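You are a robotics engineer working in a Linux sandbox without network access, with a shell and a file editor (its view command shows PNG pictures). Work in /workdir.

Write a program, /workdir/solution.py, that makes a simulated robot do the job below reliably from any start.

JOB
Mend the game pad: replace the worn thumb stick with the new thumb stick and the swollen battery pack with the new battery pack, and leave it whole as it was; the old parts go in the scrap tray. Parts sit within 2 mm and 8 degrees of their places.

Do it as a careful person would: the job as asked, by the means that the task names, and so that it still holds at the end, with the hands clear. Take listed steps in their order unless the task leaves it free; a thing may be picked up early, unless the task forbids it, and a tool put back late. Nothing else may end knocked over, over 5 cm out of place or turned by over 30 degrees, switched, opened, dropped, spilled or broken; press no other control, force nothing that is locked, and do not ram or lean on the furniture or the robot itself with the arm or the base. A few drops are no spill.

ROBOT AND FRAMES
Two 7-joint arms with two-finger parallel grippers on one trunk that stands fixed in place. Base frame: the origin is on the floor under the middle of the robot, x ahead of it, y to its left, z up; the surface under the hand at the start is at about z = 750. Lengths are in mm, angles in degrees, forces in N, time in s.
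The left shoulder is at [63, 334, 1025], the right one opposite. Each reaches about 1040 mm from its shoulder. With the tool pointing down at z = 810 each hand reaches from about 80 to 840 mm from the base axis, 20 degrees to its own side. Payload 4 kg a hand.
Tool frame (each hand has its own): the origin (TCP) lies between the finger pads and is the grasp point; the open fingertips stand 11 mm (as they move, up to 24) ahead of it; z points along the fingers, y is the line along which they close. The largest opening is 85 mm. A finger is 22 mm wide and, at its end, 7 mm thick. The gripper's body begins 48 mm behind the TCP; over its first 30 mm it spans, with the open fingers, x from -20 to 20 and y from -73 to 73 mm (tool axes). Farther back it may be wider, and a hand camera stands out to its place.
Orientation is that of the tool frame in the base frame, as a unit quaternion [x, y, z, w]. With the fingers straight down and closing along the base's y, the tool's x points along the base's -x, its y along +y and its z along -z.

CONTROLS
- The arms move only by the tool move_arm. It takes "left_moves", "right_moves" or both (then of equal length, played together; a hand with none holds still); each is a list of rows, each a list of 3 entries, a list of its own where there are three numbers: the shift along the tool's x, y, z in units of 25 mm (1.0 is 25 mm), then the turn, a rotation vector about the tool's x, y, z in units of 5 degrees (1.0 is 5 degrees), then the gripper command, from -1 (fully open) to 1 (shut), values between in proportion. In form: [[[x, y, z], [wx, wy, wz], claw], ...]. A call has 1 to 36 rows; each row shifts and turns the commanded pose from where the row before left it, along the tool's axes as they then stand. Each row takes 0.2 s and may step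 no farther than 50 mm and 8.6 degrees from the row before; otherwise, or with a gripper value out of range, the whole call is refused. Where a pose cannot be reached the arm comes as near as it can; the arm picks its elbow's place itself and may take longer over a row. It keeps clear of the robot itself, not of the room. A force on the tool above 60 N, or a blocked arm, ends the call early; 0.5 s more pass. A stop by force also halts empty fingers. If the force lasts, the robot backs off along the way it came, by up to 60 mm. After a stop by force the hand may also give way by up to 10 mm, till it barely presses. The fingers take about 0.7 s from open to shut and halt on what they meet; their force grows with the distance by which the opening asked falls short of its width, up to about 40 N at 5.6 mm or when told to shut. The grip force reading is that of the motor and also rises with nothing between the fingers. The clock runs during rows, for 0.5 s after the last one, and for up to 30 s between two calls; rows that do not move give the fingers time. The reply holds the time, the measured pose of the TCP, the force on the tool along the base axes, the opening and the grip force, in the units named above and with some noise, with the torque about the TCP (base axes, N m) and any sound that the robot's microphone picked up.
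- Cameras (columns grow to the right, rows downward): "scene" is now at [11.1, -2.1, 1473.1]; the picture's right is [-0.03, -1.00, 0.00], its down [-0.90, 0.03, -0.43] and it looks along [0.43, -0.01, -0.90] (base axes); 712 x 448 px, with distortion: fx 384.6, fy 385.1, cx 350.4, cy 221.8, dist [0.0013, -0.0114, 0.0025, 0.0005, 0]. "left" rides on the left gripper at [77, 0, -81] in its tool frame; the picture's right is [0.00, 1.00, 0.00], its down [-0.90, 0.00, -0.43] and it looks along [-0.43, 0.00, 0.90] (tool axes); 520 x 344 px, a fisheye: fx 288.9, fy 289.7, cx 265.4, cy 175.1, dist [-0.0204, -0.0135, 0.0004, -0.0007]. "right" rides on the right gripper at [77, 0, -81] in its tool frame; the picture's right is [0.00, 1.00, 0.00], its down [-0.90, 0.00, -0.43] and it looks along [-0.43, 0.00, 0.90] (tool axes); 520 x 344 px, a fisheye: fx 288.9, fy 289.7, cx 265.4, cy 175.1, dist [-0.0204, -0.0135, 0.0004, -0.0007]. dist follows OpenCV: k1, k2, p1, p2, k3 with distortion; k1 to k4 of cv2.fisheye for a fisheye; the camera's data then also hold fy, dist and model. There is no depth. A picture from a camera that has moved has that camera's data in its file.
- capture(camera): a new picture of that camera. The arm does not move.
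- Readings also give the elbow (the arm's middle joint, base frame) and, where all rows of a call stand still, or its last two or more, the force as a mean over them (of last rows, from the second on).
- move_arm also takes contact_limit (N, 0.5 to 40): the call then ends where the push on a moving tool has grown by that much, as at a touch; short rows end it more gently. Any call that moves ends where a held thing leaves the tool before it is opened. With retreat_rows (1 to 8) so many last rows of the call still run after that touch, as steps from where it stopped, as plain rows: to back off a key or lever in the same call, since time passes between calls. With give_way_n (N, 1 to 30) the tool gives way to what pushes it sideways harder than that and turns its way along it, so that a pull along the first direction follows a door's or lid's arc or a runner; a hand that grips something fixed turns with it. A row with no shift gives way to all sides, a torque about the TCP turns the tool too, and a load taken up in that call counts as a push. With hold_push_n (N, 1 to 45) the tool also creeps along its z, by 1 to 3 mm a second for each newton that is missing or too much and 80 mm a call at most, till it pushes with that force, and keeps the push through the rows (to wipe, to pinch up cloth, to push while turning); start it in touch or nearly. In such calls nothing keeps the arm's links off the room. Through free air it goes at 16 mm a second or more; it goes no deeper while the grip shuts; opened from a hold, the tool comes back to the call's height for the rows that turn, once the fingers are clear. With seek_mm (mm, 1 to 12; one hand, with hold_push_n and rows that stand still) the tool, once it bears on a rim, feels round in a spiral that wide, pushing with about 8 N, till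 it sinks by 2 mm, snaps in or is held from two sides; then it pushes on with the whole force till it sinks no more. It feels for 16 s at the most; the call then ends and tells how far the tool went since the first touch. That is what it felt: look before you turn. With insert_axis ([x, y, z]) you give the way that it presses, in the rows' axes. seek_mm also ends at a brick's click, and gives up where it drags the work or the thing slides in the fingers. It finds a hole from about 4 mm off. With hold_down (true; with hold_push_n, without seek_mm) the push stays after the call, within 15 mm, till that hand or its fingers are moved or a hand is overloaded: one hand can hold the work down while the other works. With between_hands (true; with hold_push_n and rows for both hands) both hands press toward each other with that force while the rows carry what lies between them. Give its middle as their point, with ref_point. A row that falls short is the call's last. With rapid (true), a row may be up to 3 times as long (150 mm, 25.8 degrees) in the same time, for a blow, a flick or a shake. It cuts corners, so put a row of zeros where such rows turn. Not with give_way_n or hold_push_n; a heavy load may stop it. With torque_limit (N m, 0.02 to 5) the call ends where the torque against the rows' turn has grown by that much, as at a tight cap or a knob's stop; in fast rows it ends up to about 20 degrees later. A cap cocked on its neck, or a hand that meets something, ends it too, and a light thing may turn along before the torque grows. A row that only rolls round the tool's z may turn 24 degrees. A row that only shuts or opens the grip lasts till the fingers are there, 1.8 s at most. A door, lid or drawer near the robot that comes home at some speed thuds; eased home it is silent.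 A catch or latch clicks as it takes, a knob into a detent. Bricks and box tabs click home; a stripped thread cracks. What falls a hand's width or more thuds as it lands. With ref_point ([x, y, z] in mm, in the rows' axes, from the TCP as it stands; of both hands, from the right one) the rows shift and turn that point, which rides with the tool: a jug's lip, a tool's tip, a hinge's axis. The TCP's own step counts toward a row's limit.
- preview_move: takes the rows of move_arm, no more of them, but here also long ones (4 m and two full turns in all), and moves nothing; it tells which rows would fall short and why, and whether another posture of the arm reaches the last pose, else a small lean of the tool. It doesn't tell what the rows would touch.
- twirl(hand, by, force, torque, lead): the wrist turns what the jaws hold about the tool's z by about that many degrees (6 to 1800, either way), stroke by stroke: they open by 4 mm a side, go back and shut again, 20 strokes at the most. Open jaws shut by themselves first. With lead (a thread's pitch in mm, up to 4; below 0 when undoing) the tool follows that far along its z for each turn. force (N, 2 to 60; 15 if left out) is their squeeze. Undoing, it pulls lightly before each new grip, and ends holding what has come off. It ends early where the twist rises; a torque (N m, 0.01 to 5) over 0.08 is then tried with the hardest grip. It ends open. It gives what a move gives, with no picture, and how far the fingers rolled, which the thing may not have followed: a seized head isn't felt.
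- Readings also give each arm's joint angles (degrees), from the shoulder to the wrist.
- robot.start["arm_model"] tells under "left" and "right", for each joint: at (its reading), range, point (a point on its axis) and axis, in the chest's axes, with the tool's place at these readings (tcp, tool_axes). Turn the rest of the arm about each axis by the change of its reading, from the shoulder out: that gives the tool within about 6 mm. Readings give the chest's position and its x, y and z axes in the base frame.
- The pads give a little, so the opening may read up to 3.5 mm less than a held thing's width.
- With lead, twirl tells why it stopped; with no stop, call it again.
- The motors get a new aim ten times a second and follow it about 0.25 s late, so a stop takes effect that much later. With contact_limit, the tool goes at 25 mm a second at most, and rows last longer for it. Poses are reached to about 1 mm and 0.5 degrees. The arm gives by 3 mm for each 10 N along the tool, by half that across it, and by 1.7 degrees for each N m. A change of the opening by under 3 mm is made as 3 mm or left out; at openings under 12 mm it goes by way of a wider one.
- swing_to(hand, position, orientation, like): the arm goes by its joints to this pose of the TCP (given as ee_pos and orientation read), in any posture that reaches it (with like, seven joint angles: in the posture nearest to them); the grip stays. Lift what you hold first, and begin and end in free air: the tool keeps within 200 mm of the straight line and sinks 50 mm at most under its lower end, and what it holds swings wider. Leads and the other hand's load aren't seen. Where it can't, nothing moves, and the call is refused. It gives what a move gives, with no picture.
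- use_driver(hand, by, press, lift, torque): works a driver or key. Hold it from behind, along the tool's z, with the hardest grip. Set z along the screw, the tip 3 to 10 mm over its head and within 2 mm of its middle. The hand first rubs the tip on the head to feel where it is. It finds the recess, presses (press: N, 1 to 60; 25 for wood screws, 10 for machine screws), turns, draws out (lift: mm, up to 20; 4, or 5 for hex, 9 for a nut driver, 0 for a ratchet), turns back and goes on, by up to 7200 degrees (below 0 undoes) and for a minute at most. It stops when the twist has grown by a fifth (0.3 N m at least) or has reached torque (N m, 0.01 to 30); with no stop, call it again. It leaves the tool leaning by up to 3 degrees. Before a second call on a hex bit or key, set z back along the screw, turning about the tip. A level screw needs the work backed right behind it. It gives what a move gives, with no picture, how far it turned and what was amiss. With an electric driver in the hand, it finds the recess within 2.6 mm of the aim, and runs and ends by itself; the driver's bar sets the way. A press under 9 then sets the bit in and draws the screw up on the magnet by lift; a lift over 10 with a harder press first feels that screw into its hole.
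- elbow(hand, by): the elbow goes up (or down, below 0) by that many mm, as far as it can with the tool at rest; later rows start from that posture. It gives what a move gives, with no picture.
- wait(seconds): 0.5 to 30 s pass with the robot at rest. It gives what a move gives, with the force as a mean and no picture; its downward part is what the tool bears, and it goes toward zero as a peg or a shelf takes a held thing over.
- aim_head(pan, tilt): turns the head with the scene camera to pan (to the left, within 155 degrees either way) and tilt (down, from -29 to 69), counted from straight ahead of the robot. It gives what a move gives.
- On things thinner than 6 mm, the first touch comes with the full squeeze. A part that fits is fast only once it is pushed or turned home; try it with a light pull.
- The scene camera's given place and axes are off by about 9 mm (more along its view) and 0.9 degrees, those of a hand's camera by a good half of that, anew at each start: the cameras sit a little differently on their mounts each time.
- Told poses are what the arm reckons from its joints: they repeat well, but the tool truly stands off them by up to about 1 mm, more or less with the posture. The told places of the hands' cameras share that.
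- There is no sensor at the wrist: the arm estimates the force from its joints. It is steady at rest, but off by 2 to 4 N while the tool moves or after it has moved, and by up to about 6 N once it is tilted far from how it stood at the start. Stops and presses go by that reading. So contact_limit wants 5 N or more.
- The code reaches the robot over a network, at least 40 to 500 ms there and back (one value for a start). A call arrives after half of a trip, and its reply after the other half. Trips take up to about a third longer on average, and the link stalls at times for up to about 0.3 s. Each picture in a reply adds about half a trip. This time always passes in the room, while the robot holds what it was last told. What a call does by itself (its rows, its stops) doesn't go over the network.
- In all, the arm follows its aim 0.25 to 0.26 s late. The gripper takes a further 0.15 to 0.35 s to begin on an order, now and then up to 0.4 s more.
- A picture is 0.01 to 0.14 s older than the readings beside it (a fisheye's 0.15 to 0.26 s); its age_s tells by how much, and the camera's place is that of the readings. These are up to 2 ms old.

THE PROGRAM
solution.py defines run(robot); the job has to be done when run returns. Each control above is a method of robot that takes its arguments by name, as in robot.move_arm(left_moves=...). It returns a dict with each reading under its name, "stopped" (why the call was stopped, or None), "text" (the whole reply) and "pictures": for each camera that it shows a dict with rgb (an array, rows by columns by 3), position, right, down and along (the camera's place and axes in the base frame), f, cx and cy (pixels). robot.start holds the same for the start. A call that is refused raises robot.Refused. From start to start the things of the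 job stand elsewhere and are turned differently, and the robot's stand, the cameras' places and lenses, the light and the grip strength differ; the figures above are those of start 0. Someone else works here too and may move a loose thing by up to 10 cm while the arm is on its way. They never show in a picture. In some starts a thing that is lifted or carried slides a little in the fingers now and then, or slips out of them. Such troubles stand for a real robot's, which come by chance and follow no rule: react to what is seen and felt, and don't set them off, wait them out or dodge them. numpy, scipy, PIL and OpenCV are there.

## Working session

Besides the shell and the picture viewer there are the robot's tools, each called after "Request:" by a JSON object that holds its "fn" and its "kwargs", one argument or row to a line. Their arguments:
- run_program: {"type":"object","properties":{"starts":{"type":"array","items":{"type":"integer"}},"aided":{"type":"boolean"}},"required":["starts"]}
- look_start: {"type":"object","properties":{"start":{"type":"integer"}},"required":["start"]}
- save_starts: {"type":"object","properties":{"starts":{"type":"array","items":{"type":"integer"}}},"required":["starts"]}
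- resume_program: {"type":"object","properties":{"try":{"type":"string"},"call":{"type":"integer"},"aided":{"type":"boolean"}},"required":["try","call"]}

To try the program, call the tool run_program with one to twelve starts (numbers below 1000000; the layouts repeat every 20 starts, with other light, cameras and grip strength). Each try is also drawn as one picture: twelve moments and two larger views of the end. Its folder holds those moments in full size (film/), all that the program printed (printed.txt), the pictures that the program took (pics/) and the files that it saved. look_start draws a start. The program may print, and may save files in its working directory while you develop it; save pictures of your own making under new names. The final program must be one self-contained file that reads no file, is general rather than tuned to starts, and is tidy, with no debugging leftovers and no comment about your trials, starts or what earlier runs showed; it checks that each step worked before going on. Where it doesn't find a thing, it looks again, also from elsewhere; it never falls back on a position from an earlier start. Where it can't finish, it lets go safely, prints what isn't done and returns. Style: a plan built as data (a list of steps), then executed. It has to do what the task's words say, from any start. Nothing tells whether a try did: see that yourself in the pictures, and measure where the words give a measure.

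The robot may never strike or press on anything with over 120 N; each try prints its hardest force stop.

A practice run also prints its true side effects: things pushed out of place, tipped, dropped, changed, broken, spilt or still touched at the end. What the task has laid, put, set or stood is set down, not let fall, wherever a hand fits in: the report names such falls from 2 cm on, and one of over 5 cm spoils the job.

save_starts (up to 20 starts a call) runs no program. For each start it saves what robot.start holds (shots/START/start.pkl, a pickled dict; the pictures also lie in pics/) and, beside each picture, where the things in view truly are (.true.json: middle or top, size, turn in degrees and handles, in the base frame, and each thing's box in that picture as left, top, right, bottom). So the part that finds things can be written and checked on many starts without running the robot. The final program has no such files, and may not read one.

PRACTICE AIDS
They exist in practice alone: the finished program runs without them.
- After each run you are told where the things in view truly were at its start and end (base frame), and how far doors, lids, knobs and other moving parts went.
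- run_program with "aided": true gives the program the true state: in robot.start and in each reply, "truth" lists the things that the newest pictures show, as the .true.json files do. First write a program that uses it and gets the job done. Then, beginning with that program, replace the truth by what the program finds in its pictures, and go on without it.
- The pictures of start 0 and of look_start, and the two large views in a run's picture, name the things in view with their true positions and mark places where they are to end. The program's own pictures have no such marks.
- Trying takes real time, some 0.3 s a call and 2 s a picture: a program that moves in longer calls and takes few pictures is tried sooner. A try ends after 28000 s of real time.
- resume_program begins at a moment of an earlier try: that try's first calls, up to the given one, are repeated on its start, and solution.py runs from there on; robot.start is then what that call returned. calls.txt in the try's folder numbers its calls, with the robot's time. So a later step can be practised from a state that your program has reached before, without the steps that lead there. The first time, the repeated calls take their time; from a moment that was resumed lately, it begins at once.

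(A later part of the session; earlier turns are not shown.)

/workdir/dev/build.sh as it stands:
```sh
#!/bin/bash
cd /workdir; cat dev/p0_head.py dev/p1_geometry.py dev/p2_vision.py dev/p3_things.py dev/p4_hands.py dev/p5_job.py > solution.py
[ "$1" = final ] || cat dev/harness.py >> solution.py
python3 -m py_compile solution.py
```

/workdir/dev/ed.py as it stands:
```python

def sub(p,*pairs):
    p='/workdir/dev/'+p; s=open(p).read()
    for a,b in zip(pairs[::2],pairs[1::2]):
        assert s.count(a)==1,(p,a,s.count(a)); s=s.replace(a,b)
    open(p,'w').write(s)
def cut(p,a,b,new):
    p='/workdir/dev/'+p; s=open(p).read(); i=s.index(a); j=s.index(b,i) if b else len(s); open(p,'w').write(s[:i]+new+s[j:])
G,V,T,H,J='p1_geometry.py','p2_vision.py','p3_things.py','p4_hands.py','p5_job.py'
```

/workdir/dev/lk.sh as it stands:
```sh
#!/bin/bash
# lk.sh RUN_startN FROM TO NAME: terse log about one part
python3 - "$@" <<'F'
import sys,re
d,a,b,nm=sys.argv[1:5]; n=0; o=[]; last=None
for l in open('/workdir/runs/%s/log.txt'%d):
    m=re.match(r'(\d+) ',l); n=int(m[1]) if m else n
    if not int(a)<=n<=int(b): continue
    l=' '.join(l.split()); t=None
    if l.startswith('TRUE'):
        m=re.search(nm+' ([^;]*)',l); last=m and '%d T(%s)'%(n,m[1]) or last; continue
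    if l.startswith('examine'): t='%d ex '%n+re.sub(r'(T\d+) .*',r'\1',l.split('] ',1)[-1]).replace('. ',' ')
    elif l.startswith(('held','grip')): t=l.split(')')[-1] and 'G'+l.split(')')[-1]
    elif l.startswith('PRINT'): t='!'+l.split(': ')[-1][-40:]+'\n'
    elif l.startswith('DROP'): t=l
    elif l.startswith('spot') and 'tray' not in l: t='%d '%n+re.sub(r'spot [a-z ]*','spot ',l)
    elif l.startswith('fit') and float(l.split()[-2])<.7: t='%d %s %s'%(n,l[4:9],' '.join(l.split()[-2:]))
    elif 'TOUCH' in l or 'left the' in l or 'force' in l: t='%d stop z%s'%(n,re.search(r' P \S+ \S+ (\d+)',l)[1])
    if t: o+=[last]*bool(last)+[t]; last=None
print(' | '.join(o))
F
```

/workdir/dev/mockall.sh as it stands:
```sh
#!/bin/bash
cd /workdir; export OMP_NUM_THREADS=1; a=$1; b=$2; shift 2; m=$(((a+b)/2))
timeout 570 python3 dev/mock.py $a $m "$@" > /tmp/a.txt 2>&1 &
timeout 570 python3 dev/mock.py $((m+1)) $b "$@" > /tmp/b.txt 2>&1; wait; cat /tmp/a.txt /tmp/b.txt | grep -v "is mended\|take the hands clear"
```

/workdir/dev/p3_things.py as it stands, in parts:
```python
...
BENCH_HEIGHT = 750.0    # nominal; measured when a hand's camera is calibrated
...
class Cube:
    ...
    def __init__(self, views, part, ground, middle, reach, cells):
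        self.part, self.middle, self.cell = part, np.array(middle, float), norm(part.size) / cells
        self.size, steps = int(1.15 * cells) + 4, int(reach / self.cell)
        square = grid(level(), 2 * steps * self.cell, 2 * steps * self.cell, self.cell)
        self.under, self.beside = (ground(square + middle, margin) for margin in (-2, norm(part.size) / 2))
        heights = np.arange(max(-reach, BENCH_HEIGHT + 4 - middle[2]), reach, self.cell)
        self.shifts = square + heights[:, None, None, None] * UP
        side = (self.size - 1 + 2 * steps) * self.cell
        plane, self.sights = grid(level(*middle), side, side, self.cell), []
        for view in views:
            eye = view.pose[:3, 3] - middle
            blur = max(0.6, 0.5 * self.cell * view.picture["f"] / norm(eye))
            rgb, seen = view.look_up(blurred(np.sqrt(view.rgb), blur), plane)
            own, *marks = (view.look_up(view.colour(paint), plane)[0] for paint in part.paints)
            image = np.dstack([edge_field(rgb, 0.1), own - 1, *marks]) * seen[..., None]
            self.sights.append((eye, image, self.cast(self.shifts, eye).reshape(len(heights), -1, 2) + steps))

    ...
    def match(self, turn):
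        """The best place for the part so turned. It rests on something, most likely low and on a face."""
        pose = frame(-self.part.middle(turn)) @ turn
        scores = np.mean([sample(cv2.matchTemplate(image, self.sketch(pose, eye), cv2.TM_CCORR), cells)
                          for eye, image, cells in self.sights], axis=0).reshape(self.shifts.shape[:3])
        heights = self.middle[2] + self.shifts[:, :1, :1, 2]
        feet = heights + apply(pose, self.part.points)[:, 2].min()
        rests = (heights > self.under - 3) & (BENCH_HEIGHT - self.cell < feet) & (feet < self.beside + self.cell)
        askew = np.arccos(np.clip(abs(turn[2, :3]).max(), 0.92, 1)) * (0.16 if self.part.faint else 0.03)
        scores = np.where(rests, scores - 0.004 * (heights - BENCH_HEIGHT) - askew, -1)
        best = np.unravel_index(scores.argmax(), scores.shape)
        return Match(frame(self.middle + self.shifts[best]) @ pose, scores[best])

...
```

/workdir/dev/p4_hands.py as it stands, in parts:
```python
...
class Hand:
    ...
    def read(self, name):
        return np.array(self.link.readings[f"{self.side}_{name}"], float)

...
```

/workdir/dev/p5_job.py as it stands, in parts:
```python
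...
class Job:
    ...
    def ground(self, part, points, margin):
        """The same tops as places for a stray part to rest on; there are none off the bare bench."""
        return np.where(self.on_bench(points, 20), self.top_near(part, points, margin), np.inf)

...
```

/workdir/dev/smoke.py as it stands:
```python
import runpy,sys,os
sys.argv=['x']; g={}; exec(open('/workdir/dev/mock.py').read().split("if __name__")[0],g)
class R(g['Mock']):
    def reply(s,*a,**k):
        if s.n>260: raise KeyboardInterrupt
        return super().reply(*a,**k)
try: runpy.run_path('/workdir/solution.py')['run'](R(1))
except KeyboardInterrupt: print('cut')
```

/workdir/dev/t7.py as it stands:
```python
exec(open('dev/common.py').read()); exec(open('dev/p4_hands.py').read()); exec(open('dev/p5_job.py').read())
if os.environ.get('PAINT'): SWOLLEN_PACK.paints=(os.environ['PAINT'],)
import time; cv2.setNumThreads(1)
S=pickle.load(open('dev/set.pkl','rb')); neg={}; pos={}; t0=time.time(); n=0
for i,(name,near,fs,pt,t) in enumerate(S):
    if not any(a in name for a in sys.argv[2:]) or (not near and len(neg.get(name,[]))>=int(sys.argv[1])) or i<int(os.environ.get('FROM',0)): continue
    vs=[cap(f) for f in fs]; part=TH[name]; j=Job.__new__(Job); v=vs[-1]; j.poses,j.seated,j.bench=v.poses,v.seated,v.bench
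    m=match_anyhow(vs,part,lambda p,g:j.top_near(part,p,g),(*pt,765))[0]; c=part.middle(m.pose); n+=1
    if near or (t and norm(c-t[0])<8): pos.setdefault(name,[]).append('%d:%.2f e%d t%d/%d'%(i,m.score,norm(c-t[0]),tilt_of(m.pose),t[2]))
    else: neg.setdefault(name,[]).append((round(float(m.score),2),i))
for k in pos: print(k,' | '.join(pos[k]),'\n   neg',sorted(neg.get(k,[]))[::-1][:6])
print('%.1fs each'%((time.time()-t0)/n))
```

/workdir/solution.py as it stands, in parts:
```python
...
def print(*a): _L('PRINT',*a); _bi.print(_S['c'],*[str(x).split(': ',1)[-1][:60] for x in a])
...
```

Request:
{"fn": "run_program", "kwargs": {
  "starts": [7,11,12,13,14,17],
  "aided": true
}}

```text
start 7: the program ran to its end; ended at 783 s after 356 calls; force stops 0; side effects: none; picture: runs/023_start7/film.png
truly, at the start (base frame, mm): game pad body middle [426.0, 81.0, 759.0], turned -45.0 degrees; battery pack middle [442.0, 214.0, 754.0], turned 5.0 degrees; thumb stick middle [349.0, 228.0, 763.0], turned 60.0 degrees; face shell middle [426.0, 81.0, 772.0], turned -45.0 degrees; worn thumb stick middle [397.0, 110.0, 777.0], turned -45.0 degrees; scrap tray top [350.0, -155.0, 754.0], turned -90.0 degrees; scrap tray middle [350.0, -155.0, 764.0], turned -90.0 degrees; heating plate plug middle [555.0, -130.0, 783.0], turned 90.0 degrees; toothbrush middle [545.0, 360.0, 758.0], turned 94.0 degrees; spare battery middle [630.0, 355.0, 752.0], turned 85.0 degrees; heating plate middle [640.0, 150.0, 790.0], turned 90.0 degrees; heating plate cord middle [662.0, -65.0, 762.0]; cleaning sponge middle [550.0, 500.0, 761.0]; spare battery middle [635.0, 480.0, 752.0], turned 94.0 degrees
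truly, at the end (base frame, mm): game pad body middle [424.0, 82.0, 759.0], turned -47.0 degrees; thumb stick middle [395.0, 112.0, 777.0], turned -137.0 degrees; face shell middle [424.0, 82.0, 772.0], turned -47.0 degrees; worn thumb stick middle [325.0, -155.0, 767.0], turned -9.0 degrees; swollen battery pack middle [375.0, -156.0, 758.0], turned -43.0 degrees; scrap tray top [350.0, -155.0, 754.0], turned -90.0 degrees; cleaning sponge middle [550.0, 500.0, 761.0]; alcohol pad tin middle [555.0, 595.0, 757.0], turned 90.0 degrees; toothbrush middle [545.0, 360.0, 758.0], turned 94.0 degrees; lid middle [638.0, 677.0, 860.0], turned -90.0 degrees; spare battery middle [635.0, 480.0, 752.0], turned 94.0 degrees; small plastic cup middle [648.0, 550.0, 770.0], turned 90.0 degrees; big plastic cup middle [650.0, 611.0, 785.0], turned 90.0 degrees; alcohol bottle middle [638.0, 677.0, 806.0], turned -90.0 degrees; scrap tray middle [350.0, -155.0, 764.0], turned -90.0 degrees; spare battery middle [630.0, 355.0, 752.0], turned 85.0 degrees
113 the new thumb stick has slipped
240 the new battery pack has slipped
282 the battery clamp has slipped
356 The game pad is mended.

start 11: the program ran to its end; ended at 607 s after 294 calls; force stops 0; side effects: none; picture: runs/023_start11/film.png
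truly, at the start (base frame, mm): game pad body middle [438.0, 58.0, 759.0], turned -136.0 degrees; battery pack middle [497.0, 211.0, 754.0], turned -35.0 degrees; thumb stick middle [397.0, 269.0, 763.0], turned -10.0 degrees; face shell middle [438.0, 58.0, 772.0], turned -136.0 degrees; worn thumb stick middle [467.0, 86.0, 777.0], turned -136.0 degrees; scrap tray top [350.0, -155.0, 754.0], turned -90.0 degrees; toothbrush middle [545.0, 360.0, 758.0], turned 94.0 degrees; spare battery middle [630.0, 355.0, 752.0], turned 85.0 degrees; cleaning sponge middle [550.0, 500.0, 761.0]; spare battery middle [635.0, 480.0, 752.0], turned 94.0 degrees; heating plate plug middle [555.0, -130.0, 783.0], turned 90.0 degrees; heating plate middle [640.0, 150.0, 790.0], turned 90.0 degrees; small plastic cup middle [648.0, 550.0, 770.0], turned 90.0 degrees; scrap tray middle [350.0, -155.0, 764.0], turned -90.0 degrees; alcohol pad tin middle [555.0, 595.0, 757.0], turned 90.0 degrees; big plastic cup middle [650.0, 611.0, 785.0], turned 90.0 degrees
truly, at the end (base frame, mm): game pad body middle [431.0, 50.0, 759.0], turned -136.0 degrees; thumb stick middle [461.0, 78.0, 777.0], turned 44.0 degrees; face shell middle [431.0, 50.0, 772.0], turned -136.0 degrees; worn thumb stick middle [376.0, -155.0, 767.0], turned -165.0 degrees; swollen battery pack middle [328.0, -156.0, 758.0], turned -171.0 degrees; scrap tray top [350.0, -155.0, 754.0], turned -90.0 degrees; cleaning sponge middle [550.0, 500.0, 761.0]; alcohol pad tin middle [555.0, 595.0, 757.0], turned 90.0 degrees; toothbrush middle [545.0, 360.0, 758.0], turned 94.0 degrees; lid middle [638.0, 677.0, 860.0], turned -90.0 degrees; spare battery middle [635.0, 480.0, 752.0], turned 94.0 degrees; small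 plastic cup middle [648.0, 550.0, 770.0], turned 90.0 degrees; big plastic cup middle [650.0, 611.0, 785.0], turned 90.0 degrees; alcohol bottle middle [638.0, 677.0, 806.0], turned -90.0 degrees; scrap tray middle [350.0, -155.0, 764.0], turned -90.0 degrees; spare battery middle [630.0, 355.0, 752.0], turned 85.0 degrees
54 the face shell has slipped
250 the face shell has slipped
294 The game pad is mended.

start 12: the program ran to its end; ended at 751 s after 318 calls; force stops 0; side effects: none; picture: runs/023_start12/film.png
truly, at the start (base frame, mm): game pad body middle [434.0, 38.0, 759.0], turned -122.0 degrees; battery pack middle [284.0, 188.0, 754.0], turned -88.0 degrees; thumb stick middle [347.0, 246.0, 763.0], turned 50.0 degrees; face shell middle [434.0, 38.0, 772.0], turned -122.0 degrees; worn thumb stick middle [456.0, 73.0, 777.0], turned -122.0 degrees; scrap tray top [300.0, -155.0, 754.0], turned -90.0 degrees; heating plate plug middle [505.0, -130.0, 783.0], turned 90.0 degrees; heating plate middle [590.0, 150.0, 790.0], turned 90.0 degrees; toothbrush middle [495.0, 360.0, 758.0], turned 94.0 degrees; spare battery middle [580.0, 355.0, 752.0], turned 85.0 degrees; scrap tray middle [300.0, -155.0, 764.0], turned -90.0 degrees; heating plate cord middle [612.0, -65.0, 762.0]; cleaning sponge middle [500.0, 500.0, 761.0]; spare battery middle [585.0, 480.0, 752.0], turned 94.0 degrees; small plastic cup middle [598.0, 550.0, 770.0], turned 90.0 degrees
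truly, at the end (base frame, mm): game pad body middle [434.0, 37.0, 759.0], turned -122.0 degrees; thumb stick middle [456.0, 72.0, 777.0], turned -31.0 degrees; face shell middle [434.0, 37.0, 772.0], turned -121.0 degrees; worn thumb stick middle [326.0, -155.0, 767.0], turned -157.0 degrees; swollen battery pack middle [279.0, -157.0, 758.0], turned -143.0 degrees; scrap tray top [300.0, -155.0, 754.0], turned -90.0 degrees; cleaning sponge middle [500.0, 500.0, 761.0]; alcohol pad tin middle [505.0, 595.0, 757.0], turned 90.0 degrees; toothbrush middle [495.0, 360.0, 758.0], turned 94.0 degrees; lid middle [588.0, 677.0, 860.0], turned -90.0 degrees; spare battery middle [585.0, 480.0, 752.0], turned 94.0 degrees; small plastic cup middle [598.0, 550.0, 770.0], turned 90.0 degrees; big plastic cup middle [600.0, 611.0, 785.0], turned 90.0 degrees; alcohol bottle middle [588.0, 677.0, 806.0], turned -90.0 degrees; spare battery middle [580.0, 355.0, 752.0], turned 85.0 degrees; lid middle [602.0, 736.0, 831.0], turned -90.0 degrees
103 the fingers missed the new thumb stick
161 the new battery pack has slipped
272 the face shell has slipped
318 The game pad is mended.

start 13: the program ran to its end; ended at 628 s after 276 calls; force stops 0; side effects: none; picture: runs/023_start13/film.png
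truly, at the start (base frame, mm): game pad body middle [421.0, -30.0, 759.0], turned -132.0 degrees; battery pack middle [501.0, 104.0, 754.0], turned 163.0 degrees; thumb stick middle [422.0, 162.0, 763.0], turned -30.0 degrees; face shell middle [421.0, -30.0, 772.0], turned -132.0 degrees; worn thumb stick middle [448.0, 0.0, 777.0], turned -132.0 degrees; scrap tray top [350.0, -205.0, 754.0], turned -90.0 degrees; heating plate middle [640.0, 100.0, 790.0], turned 90.0 degrees; toothbrush middle [545.0, 310.0, 758.0], turned 94.0 degrees; spare battery middle [630.0, 305.0, 752.0], turned 85.0 degrees; heating plate plug middle [555.0, -180.0, 783.0], turned 90.0 degrees; scrap tray middle [350.0, -205.0, 764.0], turned -90.0 degrees; cleaning sponge middle [550.0, 450.0, 761.0]; spare battery middle [635.0, 430.0, 752.0], turned 94.0 degrees; heating plate cord middle [662.0, -115.0, 762.0]; small plastic cup middle [648.0, 500.0, 770.0], turned 90.0 degrees; job sheet middle [836.0, 310.0, 752.0], its own corners [[894.0, 245.0, 750.0], [915.0, 348.0, 752.0], [778.0, 376.0, 752.0], [757.0, 273.0, 752.0]], 100% lying open
truly, at the end (base frame, mm): game pad body middle [415.0, -34.0, 759.0], turned -131.0 degrees; thumb stick middle [442.0, -4.0, 777.0], turned -132.0 degrees; face shell middle [415.0, -34.0, 772.0], turned -132.0 degrees; worn thumb stick middle [377.0, -205.0, 767.0], turned -152.0 degrees; swollen battery pack middle [327.0, -207.0, 758.0], turned -126.0 degrees; scrap tray top [350.0, -205.0, 754.0], turned -90.0 degrees; cleaning sponge middle [550.0, 450.0, 761.0]; alcohol pad tin middle [555.0, 545.0, 757.0], turned 90.0 degrees; lid middle [638.0, 627.0, 860.0], turned -90.0 degrees; scrap tray middle [350.0, -205.0, 764.0], turned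 -90.0 degrees; toothbrush middle [545.0, 310.0, 758.0], turned 94.0 degrees; alcohol bottle middle [638.0, 627.0, 806.0], turned -90.0 degrees; big plastic cup middle [650.0, 561.0, 785.0], turned 90.0 degrees; small plastic cup middle [648.0, 500.0, 770.0], turned 90.0 degrees; spare battery middle [635.0, 430.0, 752.0], turned 94.0 degrees; lid middle [652.0, 686.0, 831.0], turned -90.0 degrees
46 the face shell has slipped
173 the new battery pack has slipped
276 The game pad is mended.

start 14: the program ran to its end; ended at 674 s after 295 calls; force stops 0; side effects: none; picture: runs/023_start14/film.png
truly, at the start (base frame, mm): game pad body middle [295.0, -68.0, 759.0], turned -104.0 degrees; battery pack middle [326.0, 206.0, 754.0], turned -84.0 degrees; thumb stick middle [298.0, 70.0, 763.0], turned 72.0 degrees; face shell middle [295.0, -68.0, 772.0], turned -104.0 degrees; worn thumb stick middle [305.0, -28.0, 777.0], turned -104.0 degrees; scrap tray top [300.0, -255.0, 754.0], turned -90.0 degrees; heating plate plug middle [505.0, -230.0, 783.0], turned 90.0 degrees; heating plate cord middle [612.0, -165.0, 762.0]; scrap tray middle [300.0, -255.0, 764.0], turned -90.0 degrees; heating plate middle [590.0, 50.0, 790.0], turned 90.0 degrees; toothbrush middle [495.0, 260.0, 758.0], turned 94.0 degrees; spare battery middle [580.0, 255.0, 752.0], turned 85.0 degrees; cleaning sponge middle [500.0, 400.0, 761.0]; spare battery middle [585.0, 380.0, 752.0], turned 94.0 degrees
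truly, at the end (base frame, mm): game pad body middle [294.0, -70.0, 759.0], turned -104.0 degrees; thumb stick middle [304.0, -30.0, 777.0], turned -104.0 degrees; face shell middle [294.0, -70.0, 772.0], turned -104.0 degrees; worn thumb stick middle [325.0, -255.0, 767.0], turned -118.0 degrees; swollen battery pack middle [276.0, -258.0, 758.0], turned -89.0 degrees; scrap tray top [300.0, -255.0, 754.0], turned -90.0 degrees; alcohol pad tin middle [505.0, 495.0, 757.0], turned 90.0 degrees; lid middle [588.0, 577.0, 860.0], turned -90.0 degrees; cleaning sponge middle [500.0, 400.0, 761.0]; scrap tray middle [300.0, -255.0, 764.0], turned -90.0 degrees; alcohol bottle middle [588.0, 577.0, 806.0], turned -90.0 degrees; lid middle [602.0, 636.0, 831.0], turned -90.0 degrees; big plastic cup middle [600.0, 511.0, 785.0], turned 90.0 degrees; small plastic cup middle [598.0, 450.0, 770.0], turned 90.0 degrees; flux bottle middle [602.0, 636.0, 791.0], turned -90.0 degrees; spare battery middle [585.0, 380.0, 752.0], turned 94.0 degrees
114 the new thumb stick has slipped
133 the new thumb stick has slipped
214 the new battery pack has slipped
295 The game pad is mended.

start 17: the program ran to its end; ended at 621 s after 290 calls; force stops 0; side effects: none; picture: runs/023_start17/film.png
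truly, at the start (base frame, mm): game pad body middle [440.0, 143.0, 759.0], turned -83.0 degrees; battery pack middle [355.0, 212.0, 754.0], turned -80.0 degrees; thumb stick middle [418.0, 302.0, 763.0], turned 173.0 degrees; face shell middle [440.0, 143.0, 772.0], turned -83.0 degrees; worn thumb stick middle [435.0, 183.0, 777.0], turned -83.0 degrees; scrap tray top [350.0, -105.0, 754.0], turned -90.0 degrees; scrap tray middle [350.0, -105.0, 764.0], turned -90.0 degrees; heating plate plug middle [555.0, -80.0, 783.0], turned 90.0 degrees; toothbrush middle [545.0, 410.0, 758.0], turned 94.0 degrees; spare battery middle [630.0, 405.0, 752.0], turned 85.0 degrees; cleaning sponge middle [550.0, 550.0, 761.0]; heating plate middle [640.0, 200.0, 790.0], turned 90.0 degrees; spare battery middle [635.0, 530.0, 752.0], turned 94.0 degrees; heating plate cord middle [662.0, -15.0, 762.0]; small plastic cup middle [648.0, 600.0, 770.0], turned 90.0 degrees; alcohol pad tin middle [555.0, 645.0, 757.0], turned 90.0 degrees
truly, at the end (base frame, mm): game pad body middle [436.0, 138.0, 759.0], turned -83.0 degrees; thumb stick middle [430.0, 179.0, 777.0], turned 98.0 degrees; face shell middle [436.0, 138.0, 772.0], turned -83.0 degrees; worn thumb stick middle [376.0, -104.0, 767.0], turned -130.0 degrees; swollen battery pack middle [328.0, -106.0, 758.0], turned -115.0 degrees; scrap tray top [350.0, -105.0, 754.0], turned -90.0 degrees; cleaning sponge middle [550.0, 550.0, 761.0]; toothbrush middle [545.0, 410.0, 758.0], turned 94.0 degrees; alcohol pad tin middle [555.0, 645.0, 757.0], turned 90.0 degrees; spare battery middle [635.0, 530.0, 752.0], turned 94.0 degrees; spare battery middle [630.0, 405.0, 752.0], turned 85.0 degrees; lid middle [638.0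, 727.0, 860.0], turned -90.0 degrees; small plastic cup middle [648.0, 600.0, 770.0], turned 90.0 degrees; big plastic cup middle [650.0, 661.0, 785.0], turned 90.0 degrees; alcohol bottle middle [638.0, 727.0, 806.0], turned -90.0 degrees
127 the swollen battery pack has slipped
166 the new battery pack has slipped
246 the face shell has slipped
290 The game pad is mended.
```

```bash
cd /workdir; mkdir -p dev/v023 && cp dev/p[0-5]*.py dev/harness.py dev/v023/; for s in 7 11 12 13 14 17; do f=runs/023_start$s/log.txt; echo -n "$s: "; for k in body npack clamp; do grep TRUE $f | grep -o "$k [^;]*" | tail -1 | tr '\n' '|'; done; echo " flips $(grep TRUE $f | grep -c 'npack[^;]*t180') snaps $(grep -c 'heard: snap' $f)"; done; dev/lk.sh 023_start7 113 200 nstick;  for s in 12 13 14; do grep TRUE runs/023_start$s/log.txt | grep -o "npack [^;]*" | awk '{print $6}' | uniq | tr '\n' ' '; echo; done
```

```text
7: body 424 82 759 y-47 t0|npack 432 73 767 y-47 t0|clamp 431 73 769 y-46 t0| flips 0 snaps 4
11: body 431 50 759 y-136 t0|npack 423 42 767 y-137 t0|clamp 423 42 769 y-136 t0| flips 0 snaps 3
12: body 434 37 759 y-122 t0|npack 428 27 767 y-122 t0|clamp 427 27 769 y-122 t0| flips 3 snaps 3
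13: body 415 -34 759 y-131 t0|npack 407 -43 767 y-131 t0|clamp 406 -43 769 y-131 t0| flips 0 snaps 3
14: body 294 -70 759 y-104 t0|npack 291 -82 767 y-104 t0|clamp 291 -81 769 y-104 t0| flips 0 snaps 4
17: body 436 138 759 y-83 t0|npack 437 126 767 y-83 t0|clamp 437 126 769 y-83 t0| flips 0 snaps 3
!the new thumb stick has slipped
 | 118 spot False [] | 124 ex 0.19 [399 122 766.] T174 | 130 ex 0.20 [400 120 766.] T175 | 136 ex -0.33 [562 100 762.] T112 | 138 spot False [] | 144 ex 0.16 [372 138 766.] T1 | 150 ex 0.05 [474 27 766.] T6 | 156 T(400 121 795 y-10 t0) | G 22.0 90.0 146.0 0.0 -2.0 | 159 T(401 416 794 y-11 t88) | 160 stop z775 | 161 T(401 416 761 y-11 t90) | 164 spot (399.5 414.8 750.0 y-4.8 t0.0) ['0.69', '0.67', '0.53'] | 170 ex 0.59 [400 417 761.] T90 | 176 T(400 416 776 y-10 t90) | G 22.0 270.0 60.0 0.0 3.0 | 179 T(411 413 796 y-130 t3) | 180 stop z772 | 180 T(412 413 769 y-130 t3) | 181 stop z772 | 182 T(411 414 763 y-129 t0) | 185 spot (410.2 414.8 750.0 y-129.1 t0.0) ['1.00', '1.00', '0.61'] | 191 ex 0.59 [410 414 763.] T0 | 193 spot (410.4 414.6 750.0 y-129.0 t0.0) ['0.91', '0.91'] | 198 T(411 414 779 y-128 t0) | G 22.0 270.0 0.0 0.0 0.0
t0 t180 t150 t93 t92 t90 t60 t2 t0 
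t0 t36 t2 t0 
t0 
```

```bash
cd /workdir && python3 - <<'EOF'
exec(open('/workdir/dev/ed.py').read())
sub(T,'''        self.under, self.beside = (ground(square + middle, margin) for margin in (-2, norm(part.size) / 2))
''','''        self.floor, self.under, self.beside = (ground(square + middle, share * norm(part.size))
                                               for share in (-0.27, -0.04, 0.5))
''','''        rests = (heights > self.under - 3) & (BENCH_HEIGHT - self.cell < feet) & (feet < self.beside + self.cell)
''','''        rests = ((heights > self.under - 3) & (feet < self.beside + self.cell)
                 & (feet > np.maximum(self.floor - 6, BENCH_HEIGHT) - self.cell))
''')
EOF
python3 dev/mkset.py >/dev/null; export OMP_NUM_THREADS=1; (timeout 560 python3 dev/t7.py 0 "new thumb" >/tmp/a.txt & timeout 560 python3 dev/t7.py 0 worn "new batt" >/tmp/b.txt; wait); cat /tmp/a.txt /tmp/b.txt | sed 's/[0-9]*:1.00 e[0-3] t[0-5]\/\(0\|180\) | //g'
```

```text
new thumb stick 0:0.60 e1 t1/0 | 3:0.36 e3 t0/0 | 6:0.36 e2 t1/0 | 74:0.45 e0 t102/103 | 75:0.44 e1 t102/103 | 80:0.58 e0 t1/0 | 103:0.38 e0 t93/92 | 104:0.39 e0 t89/92 | 123:0.42 e0 t105/107 | 125:0.38 e1 t105/107 | 158:0.56 e0 t0/0 | 191:0.61 e1 t100/101 | 192:0.59 e1 t0/0 | 196:0.31 e3 t0/0 | 199:0.58 e0 t1/0 | 202:0.61 e0 t88/90 | 203:0.59 e2 t0/0 | 206:0.53 e1 t0/0 | 249:0.58 e1 t0/0 | 265:0.59 e0 t0/0 | 283:0.54 e0 t1/0 | 304:0.55 e0 t0/0 | 305:0.58 e1 t1/0 | 307:0.29 e0 t13/18 | 327:0.61 e0 t88/90 | 328:0.57 e1 t0/0 | 334:0.57 e0 t1/0 | 337:0.58 e0 t1/0 | 346:0.61 e0 t89/90 | 347:0.56 e0 t88/90 | 348:0.59 e1 t1/0 | 353:0.18 e1 t1/0 | 354:0.16 e36 t8/0 | 359:0.60 e1 t90/90 | 360:0.59 e0 t1/0 
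   neg []
6.7s each
new battery pack 7:0.96 e1 t3/0 | 9:0.98 e0 t21/21 | 10:0.96 e0 t21/21 | 11:0.97 e0 t21/20 | 12:0.95 e0 t19/20 | 13:0.94 e0 t20/19 | 14:0.98 e0 t19/19 | 17:0.99 e1 t56/56 | 20:0.96 e1 t56/56 | 81:0.95 e0 t89/90 | 84:0.98 e1 t89/90 | 197:0.95 e1 t2/0 | 204:0.93 e1 t7/6 | 266:0.95 e1 t5/0 | 315:0.99 e2 t1/180 | 339:0.84 e0 t89/90 | 344:1.00 e0 t38/36 | 351:0.93 e1 t6/5 | 361:1.00 e1 t2/0 
   neg []
worn thumb stick 58:0.42 e1 t108/111 | 63:0.43 e1 t109/112 | 66:0.40 e1 t111/112 | 71:0.42 e1 t108/111 | 73:0.45 e2 t108/110 | 107:0.24 e0 t0/0 | 138:0.33 e1 t42/43 | 139:0.29 e0 t43/43 | 143:0.30 e0 t52/49 | 144:0.31 e0 t50/49 | 152:0.40 e0 t63/63 | 153:0.38 e1 t65/63 | 157:0.37 e1 t0/0 | 163:0.28 e2 t2/0 | 198:0.33 e1 t12/13 | 222:0.24 e0 t18/22 | 230:0.43 e1 t3/0 
   neg []
5.7s each
```

```bash
cd /workdir && dev/build.sh final && cat > dev/lint.py <<'EOF'
import ast,re,collections
s=open('/workdir/solution.py').read(); t=ast.parse(s); names=set()
for n in ast.walk(t):
    if isinstance(n,(ast.FunctionDef,ast.ClassDef)): names.add(n.name)
    if isinstance(n,ast.alias): names.add(n.asname or n.name)
loads=collections.Counter(n.id if isinstance(n,ast.Name) else n.attr for n in ast.walk(t) if isinstance(n,(ast.Name,ast.Attribute)) and isinstance(n.ctx,ast.Load))
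stores={n.id if isinstance(n,ast.Name) else n.attr for n in ast.walk(t) if isinstance(n,(ast.Name,ast.Attribute)) and isinstance(n.ctx,ast.Store)}
print('unused',[n for n in names|stores if not loads[n]])
for f in ast.walk(t):
    if isinstance(f,ast.FunctionDef):
        L={n.id for n in ast.walk(f) if isinstance(n,ast.Name) and isinstance(n.ctx,ast.Load)}
        u=({n.id for n in ast.walk(f) if isinstance(n,ast.Name) and isinstance(n.ctx,ast.Store)}|{a.arg for a in f.args.args})-L-{'_','self'}
        if u: print(f.name,u)
import builtins
d=names|stores|{a.arg for n in ast.walk(t) if isinstance(n,ast.arguments) for a in n.args+[x for x in (n.vararg,n.kwarg) if x]}|set(dir(builtins))
print('undefined',{n.id for n in ast.walk(t) if isinstance(n,ast.Name)}-d)
L=s.splitlines(); print(len(L),'lines; max',max(map(len,L)),'over 120:',[i+1 for i,l in enumerate(L) if len(l)>120])
EOF
python3 dev/lint.py; python3 dev/smoke.py; dev/mockall.sh 0 19 | grep -c OK; cp solution.py dev/final1.py
```

```text
unused ['_']
undefined {'settle', 'trouble', 'refusal'}
1643 lines; max 118 over 120: []
The game pad is mended.
20
```

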